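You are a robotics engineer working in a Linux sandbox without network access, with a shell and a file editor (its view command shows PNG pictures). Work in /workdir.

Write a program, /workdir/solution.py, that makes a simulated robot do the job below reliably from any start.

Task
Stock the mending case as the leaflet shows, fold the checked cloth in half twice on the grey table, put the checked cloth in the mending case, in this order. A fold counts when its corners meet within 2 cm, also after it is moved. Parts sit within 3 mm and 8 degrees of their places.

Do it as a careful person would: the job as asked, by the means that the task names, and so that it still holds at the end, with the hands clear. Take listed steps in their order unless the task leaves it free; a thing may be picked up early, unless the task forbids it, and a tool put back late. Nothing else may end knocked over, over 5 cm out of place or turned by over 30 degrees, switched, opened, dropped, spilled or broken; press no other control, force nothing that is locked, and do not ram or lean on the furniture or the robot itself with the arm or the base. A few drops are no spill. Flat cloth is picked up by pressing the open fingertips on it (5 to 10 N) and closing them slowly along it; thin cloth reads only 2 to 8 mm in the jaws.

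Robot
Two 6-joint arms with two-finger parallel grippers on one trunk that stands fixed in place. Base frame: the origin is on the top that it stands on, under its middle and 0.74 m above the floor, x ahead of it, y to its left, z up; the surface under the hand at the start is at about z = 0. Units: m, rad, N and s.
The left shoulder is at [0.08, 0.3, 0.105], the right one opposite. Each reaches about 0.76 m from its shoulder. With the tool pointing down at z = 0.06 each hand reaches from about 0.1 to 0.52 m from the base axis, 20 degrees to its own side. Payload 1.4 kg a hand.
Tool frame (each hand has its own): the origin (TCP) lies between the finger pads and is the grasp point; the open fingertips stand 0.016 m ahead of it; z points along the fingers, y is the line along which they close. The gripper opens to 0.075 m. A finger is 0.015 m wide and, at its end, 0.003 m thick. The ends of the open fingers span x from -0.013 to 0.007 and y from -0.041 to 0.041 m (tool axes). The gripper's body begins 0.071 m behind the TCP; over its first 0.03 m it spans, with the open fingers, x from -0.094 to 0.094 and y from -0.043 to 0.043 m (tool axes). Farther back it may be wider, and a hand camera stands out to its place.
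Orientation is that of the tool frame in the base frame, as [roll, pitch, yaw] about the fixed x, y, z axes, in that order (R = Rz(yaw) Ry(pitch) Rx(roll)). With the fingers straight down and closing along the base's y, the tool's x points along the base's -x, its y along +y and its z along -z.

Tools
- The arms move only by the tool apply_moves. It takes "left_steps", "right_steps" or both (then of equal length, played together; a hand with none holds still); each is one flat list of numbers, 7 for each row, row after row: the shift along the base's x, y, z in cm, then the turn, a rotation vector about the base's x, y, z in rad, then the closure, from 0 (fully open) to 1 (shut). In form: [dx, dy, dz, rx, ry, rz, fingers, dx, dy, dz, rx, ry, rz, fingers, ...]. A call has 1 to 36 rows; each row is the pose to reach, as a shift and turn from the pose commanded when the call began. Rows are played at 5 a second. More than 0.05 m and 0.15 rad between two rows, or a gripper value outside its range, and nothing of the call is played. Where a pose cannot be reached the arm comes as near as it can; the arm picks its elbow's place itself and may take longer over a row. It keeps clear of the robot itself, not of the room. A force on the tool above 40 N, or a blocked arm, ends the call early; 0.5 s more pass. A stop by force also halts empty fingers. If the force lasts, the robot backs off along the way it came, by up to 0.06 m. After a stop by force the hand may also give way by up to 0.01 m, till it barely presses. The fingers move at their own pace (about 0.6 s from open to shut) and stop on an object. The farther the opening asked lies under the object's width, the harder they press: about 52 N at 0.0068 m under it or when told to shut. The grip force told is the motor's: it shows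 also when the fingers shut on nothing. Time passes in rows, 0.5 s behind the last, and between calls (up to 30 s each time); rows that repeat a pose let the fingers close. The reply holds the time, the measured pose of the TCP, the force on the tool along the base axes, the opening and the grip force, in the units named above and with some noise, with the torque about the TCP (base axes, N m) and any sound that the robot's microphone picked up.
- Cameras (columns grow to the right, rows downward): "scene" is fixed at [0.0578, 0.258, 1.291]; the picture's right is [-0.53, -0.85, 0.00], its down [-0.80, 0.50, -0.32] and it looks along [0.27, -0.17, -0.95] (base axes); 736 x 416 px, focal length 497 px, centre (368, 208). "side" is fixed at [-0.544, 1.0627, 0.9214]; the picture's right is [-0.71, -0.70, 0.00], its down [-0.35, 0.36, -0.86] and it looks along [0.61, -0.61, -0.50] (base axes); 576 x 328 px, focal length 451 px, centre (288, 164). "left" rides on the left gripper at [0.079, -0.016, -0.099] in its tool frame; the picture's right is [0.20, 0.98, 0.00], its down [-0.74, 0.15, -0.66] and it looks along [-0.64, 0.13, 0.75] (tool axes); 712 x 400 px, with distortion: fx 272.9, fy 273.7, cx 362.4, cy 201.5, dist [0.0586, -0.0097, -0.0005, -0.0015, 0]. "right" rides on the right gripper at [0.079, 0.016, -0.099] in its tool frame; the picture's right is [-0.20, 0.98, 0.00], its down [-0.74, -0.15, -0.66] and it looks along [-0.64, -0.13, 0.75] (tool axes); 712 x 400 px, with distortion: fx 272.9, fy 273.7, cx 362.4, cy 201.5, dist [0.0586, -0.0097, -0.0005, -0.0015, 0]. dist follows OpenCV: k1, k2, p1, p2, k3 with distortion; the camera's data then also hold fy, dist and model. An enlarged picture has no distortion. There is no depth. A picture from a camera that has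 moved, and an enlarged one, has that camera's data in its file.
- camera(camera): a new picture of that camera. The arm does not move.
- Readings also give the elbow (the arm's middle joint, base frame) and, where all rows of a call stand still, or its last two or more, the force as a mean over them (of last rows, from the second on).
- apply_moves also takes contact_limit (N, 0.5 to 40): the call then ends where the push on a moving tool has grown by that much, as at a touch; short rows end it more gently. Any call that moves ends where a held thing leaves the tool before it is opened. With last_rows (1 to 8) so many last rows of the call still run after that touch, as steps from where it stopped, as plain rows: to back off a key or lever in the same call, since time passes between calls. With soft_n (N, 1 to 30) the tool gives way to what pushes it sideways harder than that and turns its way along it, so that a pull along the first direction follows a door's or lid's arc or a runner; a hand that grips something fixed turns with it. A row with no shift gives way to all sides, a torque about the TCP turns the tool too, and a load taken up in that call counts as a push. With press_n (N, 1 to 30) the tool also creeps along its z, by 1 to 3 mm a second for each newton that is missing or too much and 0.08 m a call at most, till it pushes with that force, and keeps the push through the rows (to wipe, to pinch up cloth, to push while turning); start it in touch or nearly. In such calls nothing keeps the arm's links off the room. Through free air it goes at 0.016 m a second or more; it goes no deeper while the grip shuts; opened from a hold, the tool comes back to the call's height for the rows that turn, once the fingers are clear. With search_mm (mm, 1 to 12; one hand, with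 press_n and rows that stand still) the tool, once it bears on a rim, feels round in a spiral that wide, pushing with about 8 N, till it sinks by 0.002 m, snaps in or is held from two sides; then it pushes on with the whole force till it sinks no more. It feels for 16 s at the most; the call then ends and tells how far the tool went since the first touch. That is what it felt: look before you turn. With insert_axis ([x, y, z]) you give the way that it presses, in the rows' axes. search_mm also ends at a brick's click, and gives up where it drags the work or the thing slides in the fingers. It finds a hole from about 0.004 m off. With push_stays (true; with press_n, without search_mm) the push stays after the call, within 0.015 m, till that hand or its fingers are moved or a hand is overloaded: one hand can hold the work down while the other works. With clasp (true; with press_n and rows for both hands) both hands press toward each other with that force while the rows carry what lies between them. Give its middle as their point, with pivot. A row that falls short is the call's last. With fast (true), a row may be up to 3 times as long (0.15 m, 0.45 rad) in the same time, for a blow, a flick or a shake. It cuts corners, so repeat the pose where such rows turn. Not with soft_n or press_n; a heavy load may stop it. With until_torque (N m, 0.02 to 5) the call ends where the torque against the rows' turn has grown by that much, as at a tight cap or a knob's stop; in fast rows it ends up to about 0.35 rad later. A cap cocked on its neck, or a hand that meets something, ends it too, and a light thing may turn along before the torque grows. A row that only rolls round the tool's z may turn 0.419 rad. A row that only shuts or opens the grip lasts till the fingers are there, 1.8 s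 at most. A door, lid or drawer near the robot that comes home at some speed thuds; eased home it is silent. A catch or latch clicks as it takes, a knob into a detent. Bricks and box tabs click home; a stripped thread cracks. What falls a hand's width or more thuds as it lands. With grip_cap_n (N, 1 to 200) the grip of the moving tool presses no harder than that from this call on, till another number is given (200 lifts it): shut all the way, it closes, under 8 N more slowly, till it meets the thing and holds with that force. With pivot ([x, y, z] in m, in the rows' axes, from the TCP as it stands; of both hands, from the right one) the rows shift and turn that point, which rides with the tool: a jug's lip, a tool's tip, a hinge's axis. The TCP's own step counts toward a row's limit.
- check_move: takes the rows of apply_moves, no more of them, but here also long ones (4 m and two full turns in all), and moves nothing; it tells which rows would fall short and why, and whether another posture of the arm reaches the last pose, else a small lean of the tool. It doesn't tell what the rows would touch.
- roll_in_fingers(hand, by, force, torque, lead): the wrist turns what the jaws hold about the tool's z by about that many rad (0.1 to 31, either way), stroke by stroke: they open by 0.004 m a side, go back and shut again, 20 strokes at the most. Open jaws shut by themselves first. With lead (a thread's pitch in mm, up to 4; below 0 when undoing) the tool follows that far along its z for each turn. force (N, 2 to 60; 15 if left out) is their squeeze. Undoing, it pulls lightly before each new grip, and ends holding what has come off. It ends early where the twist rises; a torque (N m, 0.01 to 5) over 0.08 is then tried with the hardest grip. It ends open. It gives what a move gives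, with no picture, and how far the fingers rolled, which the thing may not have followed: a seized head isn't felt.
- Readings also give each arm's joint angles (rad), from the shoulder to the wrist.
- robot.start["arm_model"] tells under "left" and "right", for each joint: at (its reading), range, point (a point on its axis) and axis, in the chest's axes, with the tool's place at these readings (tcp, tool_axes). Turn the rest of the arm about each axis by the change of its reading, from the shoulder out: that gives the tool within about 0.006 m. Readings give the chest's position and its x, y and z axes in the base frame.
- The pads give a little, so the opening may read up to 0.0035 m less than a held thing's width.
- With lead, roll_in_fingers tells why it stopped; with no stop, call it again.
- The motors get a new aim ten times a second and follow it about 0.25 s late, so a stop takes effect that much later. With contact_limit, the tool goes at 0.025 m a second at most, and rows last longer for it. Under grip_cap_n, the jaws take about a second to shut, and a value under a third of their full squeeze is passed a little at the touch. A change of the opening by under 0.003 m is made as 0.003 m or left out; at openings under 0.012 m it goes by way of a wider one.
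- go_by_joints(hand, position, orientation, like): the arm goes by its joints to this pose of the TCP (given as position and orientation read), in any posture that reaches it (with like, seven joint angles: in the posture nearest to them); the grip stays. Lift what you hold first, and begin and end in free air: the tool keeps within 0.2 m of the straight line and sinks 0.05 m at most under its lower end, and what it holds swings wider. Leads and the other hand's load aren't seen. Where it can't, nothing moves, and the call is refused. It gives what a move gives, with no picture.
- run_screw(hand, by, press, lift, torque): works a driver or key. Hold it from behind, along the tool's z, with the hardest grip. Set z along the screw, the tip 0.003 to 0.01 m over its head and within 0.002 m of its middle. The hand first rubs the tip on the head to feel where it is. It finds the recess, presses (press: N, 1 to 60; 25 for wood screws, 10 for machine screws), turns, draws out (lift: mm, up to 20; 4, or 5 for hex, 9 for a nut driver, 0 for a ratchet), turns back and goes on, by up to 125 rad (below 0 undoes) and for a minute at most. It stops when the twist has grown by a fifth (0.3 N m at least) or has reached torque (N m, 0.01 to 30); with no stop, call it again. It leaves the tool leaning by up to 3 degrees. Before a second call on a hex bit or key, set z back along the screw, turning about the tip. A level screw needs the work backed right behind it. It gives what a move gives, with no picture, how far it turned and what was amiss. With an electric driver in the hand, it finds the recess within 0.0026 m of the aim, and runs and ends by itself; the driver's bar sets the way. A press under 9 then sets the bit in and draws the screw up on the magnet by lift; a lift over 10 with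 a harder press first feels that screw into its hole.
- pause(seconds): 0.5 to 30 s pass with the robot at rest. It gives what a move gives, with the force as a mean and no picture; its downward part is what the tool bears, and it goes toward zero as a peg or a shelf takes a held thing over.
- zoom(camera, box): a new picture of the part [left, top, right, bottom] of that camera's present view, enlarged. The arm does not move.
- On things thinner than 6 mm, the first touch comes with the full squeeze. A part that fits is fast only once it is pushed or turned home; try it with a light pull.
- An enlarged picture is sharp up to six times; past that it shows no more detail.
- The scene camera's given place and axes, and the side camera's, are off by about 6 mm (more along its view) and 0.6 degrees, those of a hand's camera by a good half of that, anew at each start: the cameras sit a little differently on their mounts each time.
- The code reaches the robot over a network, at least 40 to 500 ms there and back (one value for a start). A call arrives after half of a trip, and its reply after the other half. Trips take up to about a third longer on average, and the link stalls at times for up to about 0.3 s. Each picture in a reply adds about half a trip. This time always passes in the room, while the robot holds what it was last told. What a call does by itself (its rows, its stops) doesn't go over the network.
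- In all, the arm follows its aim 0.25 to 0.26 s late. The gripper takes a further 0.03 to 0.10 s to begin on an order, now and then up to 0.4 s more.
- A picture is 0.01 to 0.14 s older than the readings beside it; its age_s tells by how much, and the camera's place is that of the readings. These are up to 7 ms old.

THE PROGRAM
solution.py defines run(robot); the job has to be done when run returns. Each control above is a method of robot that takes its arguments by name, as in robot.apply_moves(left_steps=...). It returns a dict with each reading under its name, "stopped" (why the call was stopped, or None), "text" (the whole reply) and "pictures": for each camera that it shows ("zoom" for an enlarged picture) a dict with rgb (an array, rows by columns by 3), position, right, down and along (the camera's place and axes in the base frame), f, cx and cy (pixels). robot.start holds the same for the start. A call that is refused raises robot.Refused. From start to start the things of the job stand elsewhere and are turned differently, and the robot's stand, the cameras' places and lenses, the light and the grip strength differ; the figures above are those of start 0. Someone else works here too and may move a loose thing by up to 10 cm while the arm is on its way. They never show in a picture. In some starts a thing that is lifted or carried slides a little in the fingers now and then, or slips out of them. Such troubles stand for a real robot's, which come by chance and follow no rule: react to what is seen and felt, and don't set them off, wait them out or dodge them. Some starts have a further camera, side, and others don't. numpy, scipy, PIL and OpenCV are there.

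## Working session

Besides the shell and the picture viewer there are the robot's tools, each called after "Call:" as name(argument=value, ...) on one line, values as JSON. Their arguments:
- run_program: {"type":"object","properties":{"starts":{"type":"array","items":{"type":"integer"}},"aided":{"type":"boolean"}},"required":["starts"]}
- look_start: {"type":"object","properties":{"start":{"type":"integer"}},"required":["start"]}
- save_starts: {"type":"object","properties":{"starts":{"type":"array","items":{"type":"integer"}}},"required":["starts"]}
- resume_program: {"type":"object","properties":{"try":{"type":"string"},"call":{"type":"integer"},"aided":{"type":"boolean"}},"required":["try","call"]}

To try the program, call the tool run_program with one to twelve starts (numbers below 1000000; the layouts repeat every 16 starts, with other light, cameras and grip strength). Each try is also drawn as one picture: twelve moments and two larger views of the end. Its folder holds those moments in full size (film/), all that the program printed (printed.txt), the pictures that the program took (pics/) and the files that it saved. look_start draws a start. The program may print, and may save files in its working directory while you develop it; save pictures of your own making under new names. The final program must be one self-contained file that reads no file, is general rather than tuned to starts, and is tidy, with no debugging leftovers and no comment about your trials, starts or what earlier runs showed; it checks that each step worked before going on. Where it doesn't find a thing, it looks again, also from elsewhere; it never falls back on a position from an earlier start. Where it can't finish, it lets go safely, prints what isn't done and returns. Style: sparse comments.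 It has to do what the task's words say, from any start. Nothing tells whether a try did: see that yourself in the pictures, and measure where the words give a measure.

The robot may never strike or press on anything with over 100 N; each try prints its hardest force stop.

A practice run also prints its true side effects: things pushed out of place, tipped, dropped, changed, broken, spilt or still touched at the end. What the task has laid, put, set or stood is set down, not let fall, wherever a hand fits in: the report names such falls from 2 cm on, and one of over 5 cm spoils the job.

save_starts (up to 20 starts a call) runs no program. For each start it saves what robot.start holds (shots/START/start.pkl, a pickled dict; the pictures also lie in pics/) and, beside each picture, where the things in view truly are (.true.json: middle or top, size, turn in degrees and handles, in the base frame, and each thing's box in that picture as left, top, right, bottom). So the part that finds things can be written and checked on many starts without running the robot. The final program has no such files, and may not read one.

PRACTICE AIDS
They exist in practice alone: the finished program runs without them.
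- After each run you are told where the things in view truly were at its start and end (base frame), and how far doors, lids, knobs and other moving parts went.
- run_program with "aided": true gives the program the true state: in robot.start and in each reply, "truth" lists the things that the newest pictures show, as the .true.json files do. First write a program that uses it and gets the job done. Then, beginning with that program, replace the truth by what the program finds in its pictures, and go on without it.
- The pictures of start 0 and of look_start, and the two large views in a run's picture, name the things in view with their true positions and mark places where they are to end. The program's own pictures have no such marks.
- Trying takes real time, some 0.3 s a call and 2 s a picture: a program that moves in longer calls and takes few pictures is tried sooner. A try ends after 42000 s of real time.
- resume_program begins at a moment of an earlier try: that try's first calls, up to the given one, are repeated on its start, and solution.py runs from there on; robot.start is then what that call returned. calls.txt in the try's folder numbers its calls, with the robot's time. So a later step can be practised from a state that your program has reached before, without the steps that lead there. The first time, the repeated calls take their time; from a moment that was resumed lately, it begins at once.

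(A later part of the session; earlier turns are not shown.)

Call:
run_program(starts=[0,2,6,9,45,400,401,403,405,406,408,410], aided=true)

```text
start 0: the program ran to its end; ended at 572 s after 301 calls; force stops 0; side effects: none; picture: runs/186_start0/film.png
truly, at the start (base frame, m): cotton spool middle [0.608, -0.289, 0.017], turned -85.0 degrees; cotton spool middle [0.57, -0.341, 0.017], turned -99.0 degrees; cotton spool middle [0.171, -0.197, 0.017], turned 55.0 degrees; cotton spool middle [0.337, -0.315, 0.017], turned 88.0 degrees; cotton spool middle [0.617, -0.213, 0.017], turned -111.0 degrees; pin pot middle [0.293, -0.381, 0.013], turned 149.0 degrees; thimble middle [0.333, -0.47, 0.011], turned -112.0 degrees; needle tube middle [0.398, -0.299, 0.031], turned 33.0 degrees; tape measure middle [0.475, -0.467, 0.008], turned -158.0 degrees; checked cloth middle [0.386, 0.232, 0.001], its own corners [[0.227, 0.417, 0.002], [0.205, 0.084, 0.001], [0.536, 0.055, 0.001], [0.559, 0.388, 0.001]], 100% lying open; grey table top [0.348, 0.08, 0.0], turned -90.0 degrees; mending case top [0.441, -0.142, 0.005], turned -90.0 degrees; mending case middle [0.398, -0.142, 0.017], turned -90.0 degrees; mending kit leaflet middle [0.647, 0.203, 0.143], turned -90.0 degrees
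truly, at the end (base frame, m): cotton spool middle [0.608, -0.289, 0.017], turned -85.0 degrees; cotton spool middle [0.57, -0.341, 0.017], turned -99.0 degrees; cotton spool middle [0.171, -0.197, 0.017], turned 55.0 degrees; cotton spool middle [0.337, -0.315, 0.017], turned 88.0 degrees; cotton spool middle [0.617, -0.213, 0.017], turned -111.0 degrees; pin pot middle [0.293, -0.381, 0.013], turned 149.0 degrees; thimble middle [0.333, -0.47, 0.011], turned -112.0 degrees; needle tube middle [0.398, -0.299, 0.031], turned 33.0 degrees; tape measure middle [0.475, -0.467, 0.008], turned -158.0 degrees; checked cloth middle [0.448, -0.14, 0.01], its own corners [[0.372, -0.07, 0.02], [0.368, -0.063, 0.006], [0.37, -0.058, 0.007], [0.378, -0.054, 0.022]], 27% lying open; grey table top [0.348, 0.08, 0.0], turned -90.0 degrees; mending case top [0.441, -0.142, 0.005], turned -90.0 degrees; mending case middle [0.398, -0.142, 0.017], turned -90.0 degrees; mending kit leaflet middle [0.647, 0.203, 0.143], turned -90.0 degrees

start 2: the program ran to its end; ended at 408 s after 291 calls; force stops 0; side effects: none; picture: runs/186_start2/film.png
truly, at the start (base frame, m): cotton spool middle [0.306, -0.59, 0.017], turned 42.0 degrees; cotton spool middle [0.118, -0.582, 0.017], turned -128.0 degrees; cotton spool middle [0.396, -0.587, 0.017], turned -150.0 degrees; cotton spool middle [-0.015, -0.398, 0.017], turned 23.0 degrees; cotton spool middle [0.114, -0.524, 0.017], turned 66.0 degrees; pin pot middle [0.403, -0.642, 0.013], turned 72.0 degrees; thimble middle [0.24, -0.616, 0.011], turned 137.0 degrees; needle tube middle [0.537, -0.478, 0.031], turned -17.0 degrees; tape measure middle [0.127, -0.659, 0.008], turned 171.0 degrees; checked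 cloth middle [0.277, -0.04, 0.001], its own corners [[0.059, 0.07, 0.002], [0.166, -0.246, 0.001], [0.483, -0.146, 0.001], [0.377, 0.17, 0.001]], 100% lying open; grey table top [0.298, -0.17, 0.0], turned -90.0 degrees; mending case top [0.391, -0.392, 0.005], turned -90.0 degrees; mending case middle [0.348, -0.392, 0.017], turned -90.0 degrees; mending kit leaflet middle [0.613, -0.023, 0.143], turned -88.0 degrees
truly, at the end (base frame, m): cotton spool middle [0.306, -0.59, 0.017], turned 42.0 degrees; cotton spool middle [0.118, -0.582, 0.017], turned -128.0 degrees; cotton spool middle [0.396, -0.587, 0.017], turned -150.0 degrees; cotton spool middle [-0.015, -0.398, 0.017], turned 23.0 degrees; cotton spool middle [0.114, -0.524, 0.017], turned 66.0 degrees; pin pot middle [0.403, -0.642, 0.013], turned 72.0 degrees; thimble middle [0.24, -0.616, 0.011], turned 137.0 degrees; needle tube middle [0.537, -0.478, 0.031], turned -17.0 degrees; tape measure middle [0.127, -0.659, 0.008], turned 171.0 degrees; checked cloth middle [0.403, -0.395, 0.01], its own corners [[0.335, -0.315, 0.019], [0.328, -0.313, 0.006], [0.332, -0.303, 0.006], [0.331, -0.312, 0.018]], 28% lying open; grey table top [0.298, -0.17, 0.0], turned -90.0 degrees; mending case top [0.391, -0.392, 0.005], turned -90.0 degrees; mending case middle [0.348, -0.392, 0.017], turned -90.0 degrees; mending kit leaflet middle [0.613, -0.023, 0.143], turned -88.0 degrees

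start 6: the program ran to its end; ended at 522 s after 375 calls; force stops 0; side effects: none; picture: runs/186_start6/film.png
truly, at the start (base frame, m): cotton spool middle [0.381, -0.362, 0.017], turned -148.0 degrees; cotton spool middle [0.199, -0.219, 0.017], turned 176.0 degrees; cotton spool middle [0.358, -0.48, 0.017], turned -150.0 degrees; cotton spool middle [0.137, -0.377, 0.017], turned 28.0 degrees; cotton spool middle [0.444, -0.449, 0.017], turned 179.0 degrees; pin pot middle [0.237, -0.303, 0.013], turned 19.0 degrees; thimble middle [0.129, -0.243, 0.011], turned -41.0 degrees; needle tube middle [0.496, -0.3, 0.031], turned -67.0 degrees; tape measure middle [0.555, -0.318, 0.008], turned -37.0 degrees; checked cloth middle [0.4, 0.235, 0.001], its own corners [[0.222, 0.401, 0.002], [0.237, 0.067, 0.001], [0.569, 0.076, 0.001], [0.554, 0.409, 0.001]], 100% lying open; grey table top [0.348, 0.08, 0.0], turned -90.0 degrees; mending case top [0.441, -0.142, 0.005], turned -90.0 degrees; mending case middle [0.398, -0.142, 0.017], turned -90.0 degrees; mending kit leaflet middle [0.666, 0.253, 0.143], turned -89.0 degrees
truly, at the end (base frame, m): cotton spool middle [0.381, -0.362, 0.017], turned -148.0 degrees; cotton spool middle [0.199, -0.219, 0.017], turned 176.0 degrees; cotton spool middle [0.358, -0.48, 0.017], turned -150.0 degrees; cotton spool middle [0.137, -0.377, 0.017], turned 28.0 degrees; cotton spool middle [0.444, -0.449, 0.017], turned 179.0 degrees; pin pot middle [0.237, -0.303, 0.013], turned 19.0 degrees; thimble middle [0.129, -0.243, 0.011], turned -41.0 degrees; needle tube middle [0.496, -0.3, 0.031], turned -67.0 degrees; tape measure middle [0.555, -0.318, 0.008], turned -37.0 degrees; checked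 cloth middle [0.453, -0.157, 0.011], its own corners [[0.378, -0.073, 0.016], [0.38, -0.08, 0.006], [0.385, -0.072, 0.006], [0.376, -0.072, 0.015]], 26% lying open; grey table top [0.348, 0.08, 0.0], turned -90.0 degrees; mending case top [0.441, -0.142, 0.005], turned -90.0 degrees; mending case middle [0.398, -0.142, 0.017], turned -90.0 degrees

start 9: the program ran to its end; ended at 455 s after 275 calls; force stops 0; side effects: none; picture: runs/186_start9/film.png
truly, at the start (base frame, m): cotton spool middle [0.367, -0.557, 0.017], turned -92.0 degrees; cotton spool middle [0.422, -0.606, 0.017], turned 103.0 degrees; cotton spool middle [0.454, -0.67, 0.017], turned 170.0 degrees; cotton spool middle [0.14, -0.508, 0.017], turned 2.0 degrees; cotton spool middle [0.188, -0.489, 0.017], turned 12.0 degrees; pin pot middle [0.661, -0.443, 0.013], turned 84.0 degrees; thimble middle [0.395, -0.515, 0.011], turned 91.0 degrees; needle tube middle [0.45, -0.559, 0.031], turned -173.0 degrees; tape measure middle [0.298, -0.525, 0.008], turned -175.0 degrees; checked cloth middle [0.336, 0.042, 0.001], its own corners [[0.105, 0.118, 0.002], [0.256, -0.179, 0.001], [0.555, -0.034, 0.001], [0.404, 0.264, 0.001]], 100% lying open; grey table top [0.348, -0.12, 0.0], turned -90.0 degrees; mending case top [0.441, -0.342, 0.005], turned -90.0 degrees; mending kit leaflet middle [0.66, 0.069, 0.143], turned -92.0 degrees; mending case middle [0.398, -0.342, 0.017], turned -90.0 degrees
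truly, at the end (base frame, m): cotton spool middle [0.367, -0.557, 0.017], turned -92.0 degrees; cotton spool middle [0.422, -0.606, 0.017], turned 103.0 degrees; cotton spool middle [0.454, -0.67, 0.017], turned 170.0 degrees; cotton spool middle [0.14, -0.508, 0.017], turned 2.0 degrees; cotton spool middle [0.188, -0.489, 0.017], turned 12.0 degrees; pin pot middle [0.661, -0.443, 0.013], turned 84.0 degrees; thimble middle [0.395, -0.515, 0.011], turned 91.0 degrees; needle tube middle [0.45, -0.559, 0.031], turned -173.0 degrees; tape measure middle [0.298, -0.525, 0.008], turned -175.0 degrees; checked cloth middle [0.466, -0.342, 0.01], its own corners [[0.392, -0.267, 0.02], [0.388, -0.271, 0.006], [0.393, -0.258, 0.006], [0.399, -0.25, 0.016]], 27% lying open; grey table top [0.348, -0.12, 0.0], turned -90.0 degrees; mending case top [0.441, -0.342, 0.005], turned -90.0 degrees; mending case middle [0.398, -0.342, 0.017], turned -90.0 degrees

start 45: the program ran to its end; ended at 444 s after 300 calls; force stops 0; side effects: none; picture: runs/186_start45/film.png
truly, at the start (base frame, m): cotton spool middle [0.056, -0.473, 0.017], turned -27.0 degrees; cotton spool middle [0.288, -0.62, 0.017], turned 107.0 degrees; cotton spool middle [0.468, -0.498, 0.017], turned 150.0 degrees; cotton spool middle [0.14, -0.47, 0.017], turned 128.0 degrees; cotton spool middle [0.198, -0.545, 0.017], turned -156.0 degrees; pin pot middle [0.396, -0.567, 0.013], turned 113.0 degrees; thimble middle [0.585, -0.343, 0.011], turned 150.0 degrees; needle tube middle [0.487, -0.581, 0.031], turned -117.0 degrees; tape measure middle [0.256, -0.475, 0.008], turned 70.0 degrees; checked cloth middle [0.334, 0.066, 0.001], its own corners [[0.168, 0.244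, 0.002], [0.159, -0.089, 0.001], [0.491, -0.105, 0.001], [0.5, 0.229, 0.001]], 100% lying open; grey table top [0.298, -0.07, 0.0], turned -90.0 degrees; mending case top [0.391, -0.292, 0.005], turned -90.0 degrees; mending kit leaflet middle [0.613, 0.055, 0.143], turned -87.0 degrees
truly, at the end (base frame, m): cotton spool middle [0.056, -0.473, 0.017], turned -27.0 degrees; cotton spool middle [0.288, -0.62, 0.017], turned 107.0 degrees; cotton spool middle [0.468, -0.498, 0.017], turned 150.0 degrees; cotton spool middle [0.198, -0.545, 0.017], turned -156.0 degrees; pin pot middle [0.396, -0.567, 0.013], turned 113.0 degrees; thimble middle [0.585, -0.343, 0.011], turned 150.0 degrees; needle tube middle [0.487, -0.581, 0.031], turned -117.0 degrees; tape measure middle [0.256, -0.475, 0.008], turned 70.0 degrees; checked cloth middle [0.396, -0.287, 0.01], its own corners [[0.312, -0.217, 0.017], [0.316, -0.217, 0.006], [0.322, -0.203, 0.006], [0.312, -0.205, 0.016]], 28% lying open; grey table top [0.298, -0.07, 0.0], turned -90.0 degrees; mending case top [0.391, -0.292, 0.005], turned -90.0 degrees

start 400: the program ran to its end; ended at 352 s after 198 calls; force stops 0; side effects: none; picture: runs/186_start400/film.png
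truly, at the start (base frame, m): cotton spool middle [0.608, -0.289, 0.017], turned -85.0 degrees; cotton spool middle [0.57, -0.341, 0.017], turned -99.0 degrees; cotton spool middle [0.171, -0.197, 0.017], turned 55.0 degrees; cotton spool middle [0.337, -0.315, 0.017], turned 88.0 degrees; cotton spool middle [0.617, -0.213, 0.017], turned -111.0 degrees; pin pot middle [0.293, -0.381, 0.013], turned 149.0 degrees; thimble middle [0.333, -0.47, 0.011], turned -112.0 degrees; needle tube middle [0.398, -0.299, 0.031], turned 33.0 degrees; tape measure middle [0.475, -0.467, 0.008], turned -158.0 degrees; checked cloth middle [0.386, 0.232, 0.001], its own corners [[0.227, 0.417, 0.002], [0.205, 0.084, 0.001], [0.536, 0.055, 0.001], [0.559, 0.388, 0.001]], 100% lying open; grey table top [0.348, 0.08, 0.0], turned -90.0 degrees; mending case top [0.441, -0.142, 0.005], turned -90.0 degrees; mending case middle [0.398, -0.142, 0.017], turned -90.0 degrees; mending kit leaflet middle [0.647, 0.203, 0.143], turned -90.0 degrees
truly, at the end (base frame, m): cotton spool middle [0.608, -0.289, 0.017], turned -85.0 degrees; cotton spool middle [0.57, -0.341, 0.017], turned -99.0 degrees; cotton spool middle [0.171, -0.197, 0.017], turned 55.0 degrees; cotton spool middle [0.337, -0.315, 0.017], turned 88.0 degrees; cotton spool middle [0.617, -0.213, 0.017], turned -111.0 degrees; pin pot middle [0.293, -0.381, 0.013], turned 149.0 degrees; thimble middle [0.333, -0.47, 0.011], turned -112.0 degrees; needle tube middle [0.398, -0.299, 0.031], turned 33.0 degrees; tape measure middle [0.475, -0.467, 0.008], turned -158.0 degrees; checked cloth middle [0.331, 0.177, 0.006], its own corners [[0.401, 0.112, 0.025], [0.237, 0.081, 0.001], [0.233, 0.084, 0.002], [0.378, 0.102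, 0.027]], 32% lying open; grey table top [0.348, 0.08, 0.0], turned -90.0 degrees; mending case top [0.441, -0.142, 0.005], turned -90.0 degrees; mending case middle [0.398, -0.142, 0.017], turned -90.0 degrees; mending kit leaflet middle [0.647, 0.203, 0.143], turned -90.0 degrees

start 401: the program ran to its end; ended at 380 s after 279 calls; force stops 0; side effects: none; picture: runs/186_start401/film.png
truly, at the start (base frame, m): cotton spool middle [0.13, -0.549, 0.017], turned 121.0 degrees; cotton spool middle [0.202, -0.575, 0.017], turned -163.0 degrees; cotton spool middle [0.37, -0.457, 0.017], turned -91.0 degrees; cotton spool middle [0.022, -0.419, 0.017], turned 75.0 degrees; cotton spool middle [0.473, -0.537, 0.017], turned 107.0 degrees; pin pot middle [0.28, -0.479, 0.013], turned 41.0 degrees; thimble middle [0.557, -0.437, 0.011], turned 62.0 degrees; needle tube middle [0.431, -0.588, 0.031], turned 64.0 degrees; tape measure middle [0.617, -0.387, 0.008], turned 70.0 degrees; checked cloth middle [0.334, 0.078, 0.001], its own corners [[0.124, 0.201, 0.002], [0.21, -0.121, 0.001], [0.533, -0.041, 0.001], [0.446, 0.281, 0.001]], 100% lying open; grey table top [0.298, -0.07, 0.0], turned -90.0 degrees; mending case top [0.391, -0.292, 0.005], turned -90.0 degrees; mending case middle [0.348, -0.292, 0.017], turned -90.0 degrees; mending kit leaflet middle [0.614, 0.014, 0.143], turned -91.0 degrees
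truly, at the end (base frame, m): cotton spool middle [0.13, -0.549, 0.017], turned 121.0 degrees; cotton spool middle [0.202, -0.575, 0.017], turned -163.0 degrees; cotton spool middle [0.37, -0.457, 0.017], turned -91.0 degrees; cotton spool middle [0.022, -0.419, 0.017], turned 75.0 degrees; cotton spool middle [0.473, -0.537, 0.017], turned 107.0 degrees; pin pot middle [0.28, -0.479, 0.013], turned 41.0 degrees; thimble middle [0.557, -0.437, 0.011], turned 62.0 degrees; needle tube middle [0.431, -0.588, 0.031], turned 64.0 degrees; tape measure middle [0.617, -0.387, 0.008], turned 70.0 degrees; checked cloth middle [0.414, -0.297, 0.011], its own corners [[0.327, -0.23, 0.022], [0.341, -0.225, 0.006], [0.345, -0.212, 0.006], [0.335, -0.212, 0.015]], 27% lying open; grey table top [0.298, -0.07, 0.0], turned -90.0 degrees; mending case top [0.391, -0.292, 0.005], turned -90.0 degrees

start 403: the program ran to its end; ended at 382 s after 276 calls; force stops 0; side effects: none; picture: runs/186_start403/film.png
truly, at the start (base frame, m): cotton spool middle [0.429, -0.584, 0.017], turned 102.0 degrees; cotton spool middle [0.557, -0.492, 0.017], turned -61.0 degrees; cotton spool middle [0.473, -0.566, 0.017], turned -85.0 degrees; cotton spool middle [-0.007, -0.446, 0.017], turned 120.0 degrees; cotton spool middle [0.31, -0.71, 0.017], turned 102.0 degrees; pin pot middle [0.603, -0.441, 0.013], turned -161.0 degrees; thimble middle [0.214, -0.69, 0.011], turned 23.0 degrees; needle tube middle [0.584, -0.56, 0.031], turned -131.0 degrees; tape measure middle [0.243, -0.606, 0.008], turned 13.0 degrees; checked cloth middle [0.323, -0.017, 0.001], its own corners [[0.105, 0.092, 0.002], [0.213, -0.224, 0.001], [0.529, -0.122, 0.001], [0.421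, 0.194, 0.001]], 100% lying open; grey table top [0.298, -0.17, 0.0], turned -90.0 degrees; mending case top [0.391, -0.392, 0.005], turned -90.0 degrees; mending kit leaflet middle [0.614, 0.011, 0.143], turned -91.0 degrees; mending case middle [0.348, -0.392, 0.017], turned -90.0 degrees
truly, at the end (base frame, m): cotton spool middle [0.429, -0.584, 0.017], turned 102.0 degrees; cotton spool middle [0.557, -0.492, 0.017], turned -61.0 degrees; cotton spool middle [0.473, -0.566, 0.017], turned -85.0 degrees; cotton spool middle [-0.007, -0.446, 0.017], turned 120.0 degrees; cotton spool middle [0.31, -0.71, 0.017], turned 102.0 degrees; pin pot middle [0.603, -0.441, 0.013], turned -161.0 degrees; thimble middle [0.214, -0.69, 0.011], turned 23.0 degrees; needle tube middle [0.584, -0.56, 0.031], turned -131.0 degrees; tape measure middle [0.243, -0.606, 0.008], turned 13.0 degrees; checked cloth middle [0.405, -0.398, 0.01], its own corners [[0.337, -0.314, 0.019], [0.334, -0.316, 0.006], [0.336, -0.31, 0.007], [0.335, -0.308, 0.018]], 27% lying open; grey table top [0.298, -0.17, 0.0], turned -90.0 degrees; mending case top [0.391, -0.392, 0.005], turned -90.0 degrees; mending kit leaflet middle [0.614, 0.011, 0.143], turned -91.0 degrees; mending case middle [0.348, -0.392, 0.017], turned -90.0 degrees

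start 405: the program ran to its end; ended at 498 s after 343 calls; force stops 0; side effects: none; picture: runs/186_start405/film.png
truly, at the start (base frame, m): cotton spool middle [0.391, -0.34, 0.017], turned 119.0 degrees; cotton spool middle [0.42, -0.41, 0.017], turned 96.0 degrees; cotton spool middle [0.271, -0.38, 0.017], turned 52.0 degrees; cotton spool middle [0.318, -0.478, 0.017], turned -21.0 degrees; cotton spool middle [0.153, -0.262, 0.017], turned 86.0 degrees; pin pot middle [0.335, -0.321, 0.013], turned 126.0 degrees; thimble middle [0.583, -0.333, 0.011], turned 71.0 degrees; needle tube middle [0.445, -0.316, 0.031], turned 153.0 degrees; tape measure middle [0.223, -0.44, 0.008], turned 131.0 degrees; checked cloth middle [0.365, 0.21, 0.001], its own corners [[0.146, 0.317, 0.002], [0.257, 0.003, 0.001], [0.572, 0.107, 0.001], [0.461, 0.422, 0.001]], 100% lying open; mending case top [0.441, -0.142, 0.005], turned -90.0 degrees; mending case middle [0.398, -0.142, 0.017], turned -90.0 degrees; mending kit leaflet middle [0.662, 0.301, 0.143], turned -94.0 degrees
truly, at the end (base frame, m): cotton spool middle [0.391, -0.34, 0.017], turned 119.0 degrees; cotton spool middle [0.42, -0.41, 0.017], turned 96.0 degrees; cotton spool middle [0.271, -0.38, 0.017], turned 52.0 degrees; cotton spool middle [0.318, -0.478, 0.017], turned -21.0 degrees; cotton spool middle [0.153, -0.262, 0.017], turned 86.0 degrees; pin pot middle [0.335, -0.321, 0.013], turned 126.0 degrees; thimble middle [0.583, -0.333, 0.011], turned 71.0 degrees; needle tube middle [0.445, -0.316, 0.031], turned 153.0 degrees; tape measure middle [0.223, -0.44, 0.008], turned 131.0 degrees; checked cloth middle [0.452, -0.155, 0.011], its own corners [[0.365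, -0.084, 0.016], [0.374, -0.085, 0.006], [0.378, -0.08, 0.007], [0.375, -0.073, 0.014]], 25% lying open; grey table top [0.348, 0.08, 0.0], turned -90.0 degrees; mending case top [0.441, -0.142, 0.005], turned -90.0 degrees; mending case middle [0.398, -0.142, 0.017], turned -90.0 degrees

start 406: the program ran to its end; ended at 473 s after 287 calls; force stops 0; side effects: none; picture: runs/186_start406/film.png
truly, at the start (base frame, m): cotton spool middle [0.381, -0.362, 0.017], turned -148.0 degrees; cotton spool middle [0.199, -0.219, 0.017], turned 176.0 degrees; cotton spool middle [0.358, -0.48, 0.017], turned -150.0 degrees; cotton spool middle [0.137, -0.377, 0.017], turned 28.0 degrees; cotton spool middle [0.444, -0.449, 0.017], turned 179.0 degrees; pin pot middle [0.237, -0.303, 0.013], turned 19.0 degrees; thimble middle [0.129, -0.243, 0.011], turned -41.0 degrees; needle tube middle [0.496, -0.3, 0.031], turned -67.0 degrees; tape measure middle [0.555, -0.318, 0.008], turned -37.0 degrees; checked cloth middle [0.4, 0.235, 0.001], its own corners [[0.222, 0.401, 0.002], [0.237, 0.067, 0.001], [0.569, 0.076, 0.001], [0.554, 0.409, 0.001]], 100% lying open; grey table top [0.348, 0.08, 0.0], turned -90.0 degrees; mending case top [0.441, -0.142, 0.005], turned -90.0 degrees; mending case middle [0.398, -0.142, 0.017], turned -90.0 degrees; mending kit leaflet middle [0.666, 0.253, 0.143], turned -89.0 degrees
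truly, at the end (base frame, m): cotton spool middle [0.381, -0.362, 0.017], turned -148.0 degrees; cotton spool middle [0.199, -0.219, 0.017], turned 176.0 degrees; cotton spool middle [0.358, -0.48, 0.017], turned -150.0 degrees; cotton spool middle [0.137, -0.377, 0.017], turned 28.0 degrees; cotton spool middle [0.444, -0.449, 0.017], turned 179.0 degrees; pin pot middle [0.237, -0.303, 0.013], turned 19.0 degrees; thimble middle [0.129, -0.243, 0.011], turned -41.0 degrees; needle tube middle [0.496, -0.3, 0.031], turned -67.0 degrees; tape measure middle [0.555, -0.318, 0.008], turned -37.0 degrees; checked cloth middle [0.443, -0.157, 0.011], its own corners [[0.352, -0.088, 0.015], [0.352, -0.098, 0.007], [0.357, -0.094, 0.007], [0.352, -0.087, 0.013]], 25% lying open; grey table top [0.348, 0.08, 0.0], turned -90.0 degrees; mending case top [0.441, -0.142, 0.005], turned -90.0 degrees; mending case middle [0.398, -0.142, 0.017], turned -90.0 degrees; mending kit leaflet middle [0.666, 0.253, 0.143], turned -89.0 degrees

start 408: the program ran to its end; ended at 196 s after 216 calls; force stops 0; side effects: none; picture: runs/186_start408/film.png
truly, at the start (base frame, m): cotton spool middle [0.224, -0.436, 0.017], turned 161.0 degrees; cotton spool middle [0.141, -0.548, 0.017], turned 29.0 degrees; cotton spool middle [0.245, -0.538, 0.017], turned 99.0 degrees; cotton spool middle [0.599, -0.375, 0.017], turned 159.0 degrees; cotton spool middle [0.349, -0.529, 0.017], turned -36.0 degrees; pin pot middle [0.399, -0.422, 0.013], turned 82.0 degrees; thimble middle [0.494, -0.403, 0.011], turned -43.0 degrees; needle tube middle [0.197, -0.478, 0.031], turned 24.0 degrees; tape measure middle [0.031, -0.447, 0.008], turned 172.0 degrees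; checked cloth middle [0.335, 0.129, 0.001], its own corners [[0.145, 0.28, 0.002], [0.186, -0.051, 0.001], [0.516, -0.016, 0.001], [0.475, 0.315, 0.001]], 100% lying open; grey table top [0.298, -0.02, 0.0], turned -90.0 degrees; mending case top [0.391, -0.242, 0.005], turned -90.0 degrees; mending kit leaflet middle [0.611, 0.156, 0.143], turned -86.0 degrees; mending case middle [0.348, -0.242, 0.017], turned -90.0 degrees
truly, at the end (base frame, m): cotton spool middle [0.224, -0.436, 0.017], turned 161.0 degrees; cotton spool middle [0.141, -0.548, 0.017], turned 29.0 degrees; cotton spool middle [0.245, -0.538, 0.017], turned 99.0 degrees; cotton spool middle [0.599, -0.375, 0.017], turned 159.0 degrees; cotton spool middle [0.349, -0.529, 0.017], turned -36.0 degrees; pin pot middle [0.399, -0.422, 0.013], turned 82.0 degrees; thimble middle [0.494, -0.403, 0.011], turned -43.0 degrees; needle tube middle [0.197, -0.478, 0.031], turned 24.0 degrees; tape measure middle [0.031, -0.447, 0.008], turned 172.0 degrees; checked cloth middle [0.314, 0.112, 0.001], its own corners [[0.139, 0.278, 0.002], [0.15, -0.055, 0.001], [0.482, -0.048, 0.001], [0.469, 0.285, 0.001]], 100% lying open; grey table top [0.298, -0.02, 0.0], turned -90.0 degrees; mending case top [0.391, -0.242, 0.005], turned -90.0 degrees

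start 410: the program ran to its end; ended at 451 s after 317 calls; force stops 0; side effects: none; picture: runs/186_start410/film.png
truly, at the start (base frame, m): cotton spool middle [0.123, -0.439, 0.017], turned -124.0 degrees; cotton spool middle [0.41, -0.429, 0.017], turned -116.0 degrees; cotton spool middle [0.235, -0.405, 0.017], turned 1.0 degrees; cotton spool middle [0.623, -0.323, 0.017], turned -165.0 degrees; cotton spool middle [0.309, -0.442, 0.017], turned -82.0 degrees; pin pot middle [0.337, -0.519, 0.013], turned -90.0 degrees; thimble middle [0.503, -0.441, 0.011], turned 87.0 degrees; needle tube middle [0.338, -0.589, 0.031], turned 54.0 degrees; tape measure middle [0.554, -0.508, 0.008], turned -115.0 degrees; checked cloth middle [0.332, 0.099, 0.001], its own corners [[0.164, 0.275, 0.002], [0.159, -0.059, 0.001], [0.492, -0.07, 0.001], [0.496, 0.264, 0.001]], 100% lying open; grey table top [0.348, -0.02, 0.0], turned -90.0 degrees; mending case top [0.441, -0.242, 0.005], turned -90.0 degrees; mending kit leaflet middle [0.666, 0.09, 0.143], turned -88.0 degrees; mending case middle [0.398, -0.242, 0.017], turned -90.0 degrees
truly, at the end (base frame, m): cotton spool middle [0.123, -0.439, 0.017], turned -124.0 degrees; cotton spool middle [0.41, -0.429, 0.017], turned -116.0 degrees; cotton spool middle [0.235, -0.405, 0.017], turned 1.0 degrees; cotton spool middle [0.623, -0.323, 0.017], turned -165.0 degrees; cotton spool middle [0.309, -0.442, 0.017], turned -82.0 degrees; pin pot middle [0.337, -0.519, 0.013], turned -90.0 degrees; thimble middle [0.503, -0.441, 0.011], turned 87.0 degrees; needle tube middle [0.338, -0.589, 0.031], turned 54.0 degrees; tape measure middle [0.554, -0.508, 0.008], turned -115.0 degrees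; checked cloth middle [0.449, -0.242, 0.01], its own corners [[0.366, -0.168, 0.016], [0.37, -0.165, 0.006], [0.374, -0.158, 0.006], [0.373, -0.156, 0.012]], 27% lying open; grey table top [0.348, -0.02, 0.0], turned -90.0 degrees; mending case top [0.441, -0.242, 0.005], turned -90.0 degrees; mending kit leaflet middle [0.666, 0.09, 0.143], turned -88.0 degrees; mending case middle [0.398, -0.242, 0.017], turned -90.0 degrees
```

```bash
cd /workdir; python3 f13.py 186_ v | cut -c1-200; for s in runs/186_*; do grep -h "TROUBLE\|CRASH\|out of reach" $s/log.txt | sed 's/F \[.*can://' | cut -c1-200 | head -5 | sed "s/^/${s: -3} /"; done; for s in runs/186_*; do echo ${s: -3} $(grep "NOTE roll" $s/log.txt | awk '{printf "%.0f/%.0f/%.0f%s ", $5,$6,$8,($9>0?"":"!")}') $(grep GAP $s/log.txt | tail -1 | cut -d' ' -f5-); done
```

```text
186_start400 no fold
186_start408 no fold
186/0 6,-1,11 -8,-3,12 -2,-1,1 M16 | 10,3,14 -6,9,16 -2,1,0 M20 |
186/2 -1,2,11 3,-3,10 -4,1,0 M12 | 7,5,13 4,1,12 -5,2,0 M17 |
186/401 5,-8,15 -7,-8,9 -5,0,0 M19 | 12,-16,16 -6,-8,9 -6,2,0 M30 |
186/403 1,-2,12 -3,-3,10 -3,-1,0 M12 | 1,2,12 -5,0,12 -3,1,0 M14 |
186/405 3,-6,10 -8,-5,4 -2,1,0 M13 | 2,-11,10 -10,-1,8 -2,2,0 M16 |
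186/406 0,-2,10 -6,-4,6 -3,1,0 M11 | -8,-2,8 -9,-2,6 -2,2,0 M12 |
186/410 6,-5,8 -6,-3,6 -4,0,0 M13 | 6,-6,10 -6,1,6 -4,2,0 M16 |
186/45 3,1,12 -3,-7,12 -7,-1,0 M17 | 7,-7,11 -5,-7,10 -7,3,0 M20 |
186/6 -2,-4,11 -2,-8,10 -4,0,0 M13 | -3,-4,10 -4,-6,9 -4,2,0 M12 |
186/9 -3,-3,12 -18,0,6 -6,1,0 M24 | 2,2,14 -14,8,10 -6,2,0 M25 |
10 mean [ 1.8 -2.8 11.2] [-5.8 -4.3  8.6] [-3.9  0.2  0.2] sd [2.9 2.9 1.7] [5.2 2.3 2.5] [1.6 0.8 0.3] M 11 12 12 13 13 13 16 17 19 24
10 mean [ 3.5 -3.5 11.8] [-6.2 -0.6  9.7] [-4.2  2.   0.1] sd [5.6 6.3 2.3] [4.5 5.6 2.7] [1.8 0.6 0.2] M 12 12 14 16 16 17 20 20 25 30
soft fail 0.36, with shift (-2, 1) 0.34
400 171 301s  TROUBLE a corner of the cloth is not where it should be [('persist', 2580), ('fold_twice', 2467), ('fold', 2459), ('make', 2274), ('track_lying_end', 2222), ('see_corners', 2196), ('see_corn
400 185 337s  TROUBLE the cloth does not lie flat and square [('persist', 2580), ('fold_twice', 2466)]
400 190 343s  TROUBLE the cloth does not lie flat and square [('persist', 2580), ('fold_twice', 2466)]
400 193 346s  TROUBLE the cloth does not lie flat and square [('persist', 2580), ('fold_twice', 2466)]
400 196 349s  TROUBLE the cloth does not lie flat and square [('persist', 2580), ('fold_twice', 2466)]
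403 107 162s  move l 8  [404.1  11.   19.2]  row 1 (row 1: the arm would meet the other arm; short by 0.008 m and 0.0 rad)
403 107 162s  move r 8  [163.1  -2.6  19.6]  row 1 (row 1: the arm would meet the other arm; short by 0.008 m and 0.0 rad)
403 107 162s  TROUBLE the right arm fell short [('persist', 2580), ('fold_twice', 2467), ('fold', 2454), ('arrange', 2444), ('slide', 2434), ('carry', 1350), ('play', 1341)]
408 51 62s  TROUBLE the left arm has no free way [('persist', 2580), ('fold_twice', 2467), ('fold', 2459), ('make', 2151), ('take_up', 2068), ('travel', 1147)]
408 81 93s  TROUBLE the left arm has no free way [('persist', 2580), ('fold_twice', 2467), ('fold', 2459), ('make', 2151), ('take_up', 2068), ('travel', 1147)]
408 166 136s  TROUBLE the left arm has no free way [('persist', 2580), ('fold_twice', 2467), ('fold', 2459), ('make', 2151), ('take_up', 2068), ('travel', 1147)]
408 204 164s  TROUBLE the left arm has no free way [('persist', 2580), ('fold_twice', 2467), ('fold', 2459), ('make', 2151), ('take_up', 2068), ('travel', 1147)]
408 214 193s  TROUBLE the left arm has no free way [('persist', 2580), ('fold_twice', 2467), ('fold', 2459), ('make', 2151), ('take_up', 2068), ('travel', 1147)]
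rt0 -60/5/-22 -38/-1/-22 -24/2/-22 3.6 room [0.0115]
rt2 -51/-4/-19 -32/1/-20 -23/3/-20 3.4 room [0.013]
400 2.5 2.2
401 -56/1/-21 -38/3/-22 -24/3/-22 3.2 room [0.013]
403 -60/5/-20 -37/-2/-19 -21/3/-18 3.4 room [0.013]
405 -52/-3/-17 -30/-1/-17 -17/0/-17 3.6 room [0.0123]
406 -53/-2/-32 -31/-2/-28 4.3 room [0.0126]
408
410 -52/-4/-17 -33/1/-18 -23/4/-20 3.4 room [0.013]
t45 -54/-1/-15 -34/1/-15 -19/4/-15 -16/1/-15 3.0 room [0.013]
rt6 -57/2/-26 -36/-1/-24 -25/1/-25 3.5 room [0.0123]
rt9 -61/6/-20 -46/5/-21 -33/8/-22 -23/1/-22 3.1 room [0.0115]
```

```bash
cd /workdir && cp -r src old/src_v20 && wc -l src/* && ./lg 186_start408 | cut -c1-260 | head -60
```

```text
   203 src/1_geometry.py
   298 src/2_vision.py
   146 src/3_room.py
   294 src/4_parts.py
   525 src/5_robot.py
   410 src/6_stock.py
   709 src/7_cloth.py
    22 src/8_run.py
   108 src/dev_hooks.py
  2715 total
2 2s VAR {'look': 1, 'stow': 1}
10 16s cloth sheet [328. 131.] 0.10 [345. 339.] 0.93 | 145,280,2 186,-51,1 516,-16,1 475,315,1 | max 0 0.002 1.0
21 41s slide [0.3 0.1087 0. ] -0.1047 left right [0.3 0.25 0.28 0.23] [0.3 0.01 0.26 -0.01] expect sheet [306. 113.] 0.02 [345. 339.] 0.93
32 60s cloth sheet [306. 115.] 0.01 [345. 341.] 0.93 | 139,278,2 150,-55,1 482,-48,1 469,285,1 | max 0 0.002 1.0
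32 60s splays 0.15 0.27
32 60s STATE ready1
51 62s TROUBLE the left arm has no free way [('persist', 2580), ('fold_twice', 2467), ('fold', 2459), ('make', 2151), ('take_up', 2068), ('travel', 1147)]
62 84s TIGHT r ['go_to_any', 'gets_to', 'travel', 'follow'] 76 [0.09 -0.3 0.1 ] own 79 range -0.0
64 91s cloth sheet [306. 115.] 0.01 [345. 339.] 0.93 | 139,278,2 150,-55,1 482,-48,1 469,285,1 | max 0 0.002 1.0
64 91s splays 0.15 0.27
64 91s STATE ready1
81 93s TROUBLE the left arm has no free way [('persist', 2580), ('fold_twice', 2467), ('fold', 2459), ('make', 2151), ('take_up', 2068), ('travel', 1147)]
84 103s TIGHT r ['go_to_any', 'gets_to', 'travel', 'follow'] 76 [0.09 -0.3 0.1 ] own 81 range 0.02
135 108s TIGHT r ['go_to_any', 'gets_to', 'travel', 'follow'] 76 [0.09 -0.3 0.1 ] own 76 range -0.01
137 134s cloth sheet [306. 115.] 0.01 [344. 341.] 0.93 | 139,278,2 150,-55,1 482,-48,1 469,285,1 | max 0 0.002 1.0
137 134s splays 0.15 0.23
137 134s STATE ready1
166 136s TROUBLE the left arm has no free way [('persist', 2580), ('fold_twice', 2467), ('fold', 2459), ('make', 2151), ('take_up', 2068), ('travel', 1147)]
169 150s TIGHT r ['go_to_any', 'gets_to', 'travel', 'follow'] 76 [0.09 -0.3 0.1 ] own 82 range -0.0
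175 162s cloth sheet [306. 115.] 0.01 [344. 341.] 0.93 | 139,278,2 150,-55,1 482,-48,1 469,285,1 | max 0 0.002 1.0
175 162s splays 0.15 0.27
175 162s STATE ready1
204 164s TROUBLE the left arm has no free way [('persist', 2580), ('fold_twice', 2467), ('fold', 2459), ('make', 2151), ('take_up', 2068), ('travel', 1147)]
213 191s cloth sheet [306. 115.] 0.01 [344. 341.] 0.93 | 139,278,2 150,-55,1 482,-48,1 469,285,1 | max 0 0.002 1.0
213 191s splays 0.15 0.27
213 191s STATE ready1
214 193s TROUBLE the left arm has no free way [('persist', 2580), ('fold_twice', 2467), ('fold', 2459), ('make', 2151), ('take_up', 2068), ('travel', 1147)]
216 196s CRASH Trouble('the left arm has no free way') [('run', 2739), ('persist', 2585), ('persist', 2580), ('fold_twice', 2467), ('fold', 2459), ('make', 2151), ('take_up', 2068), ('travel', 1147)]
```

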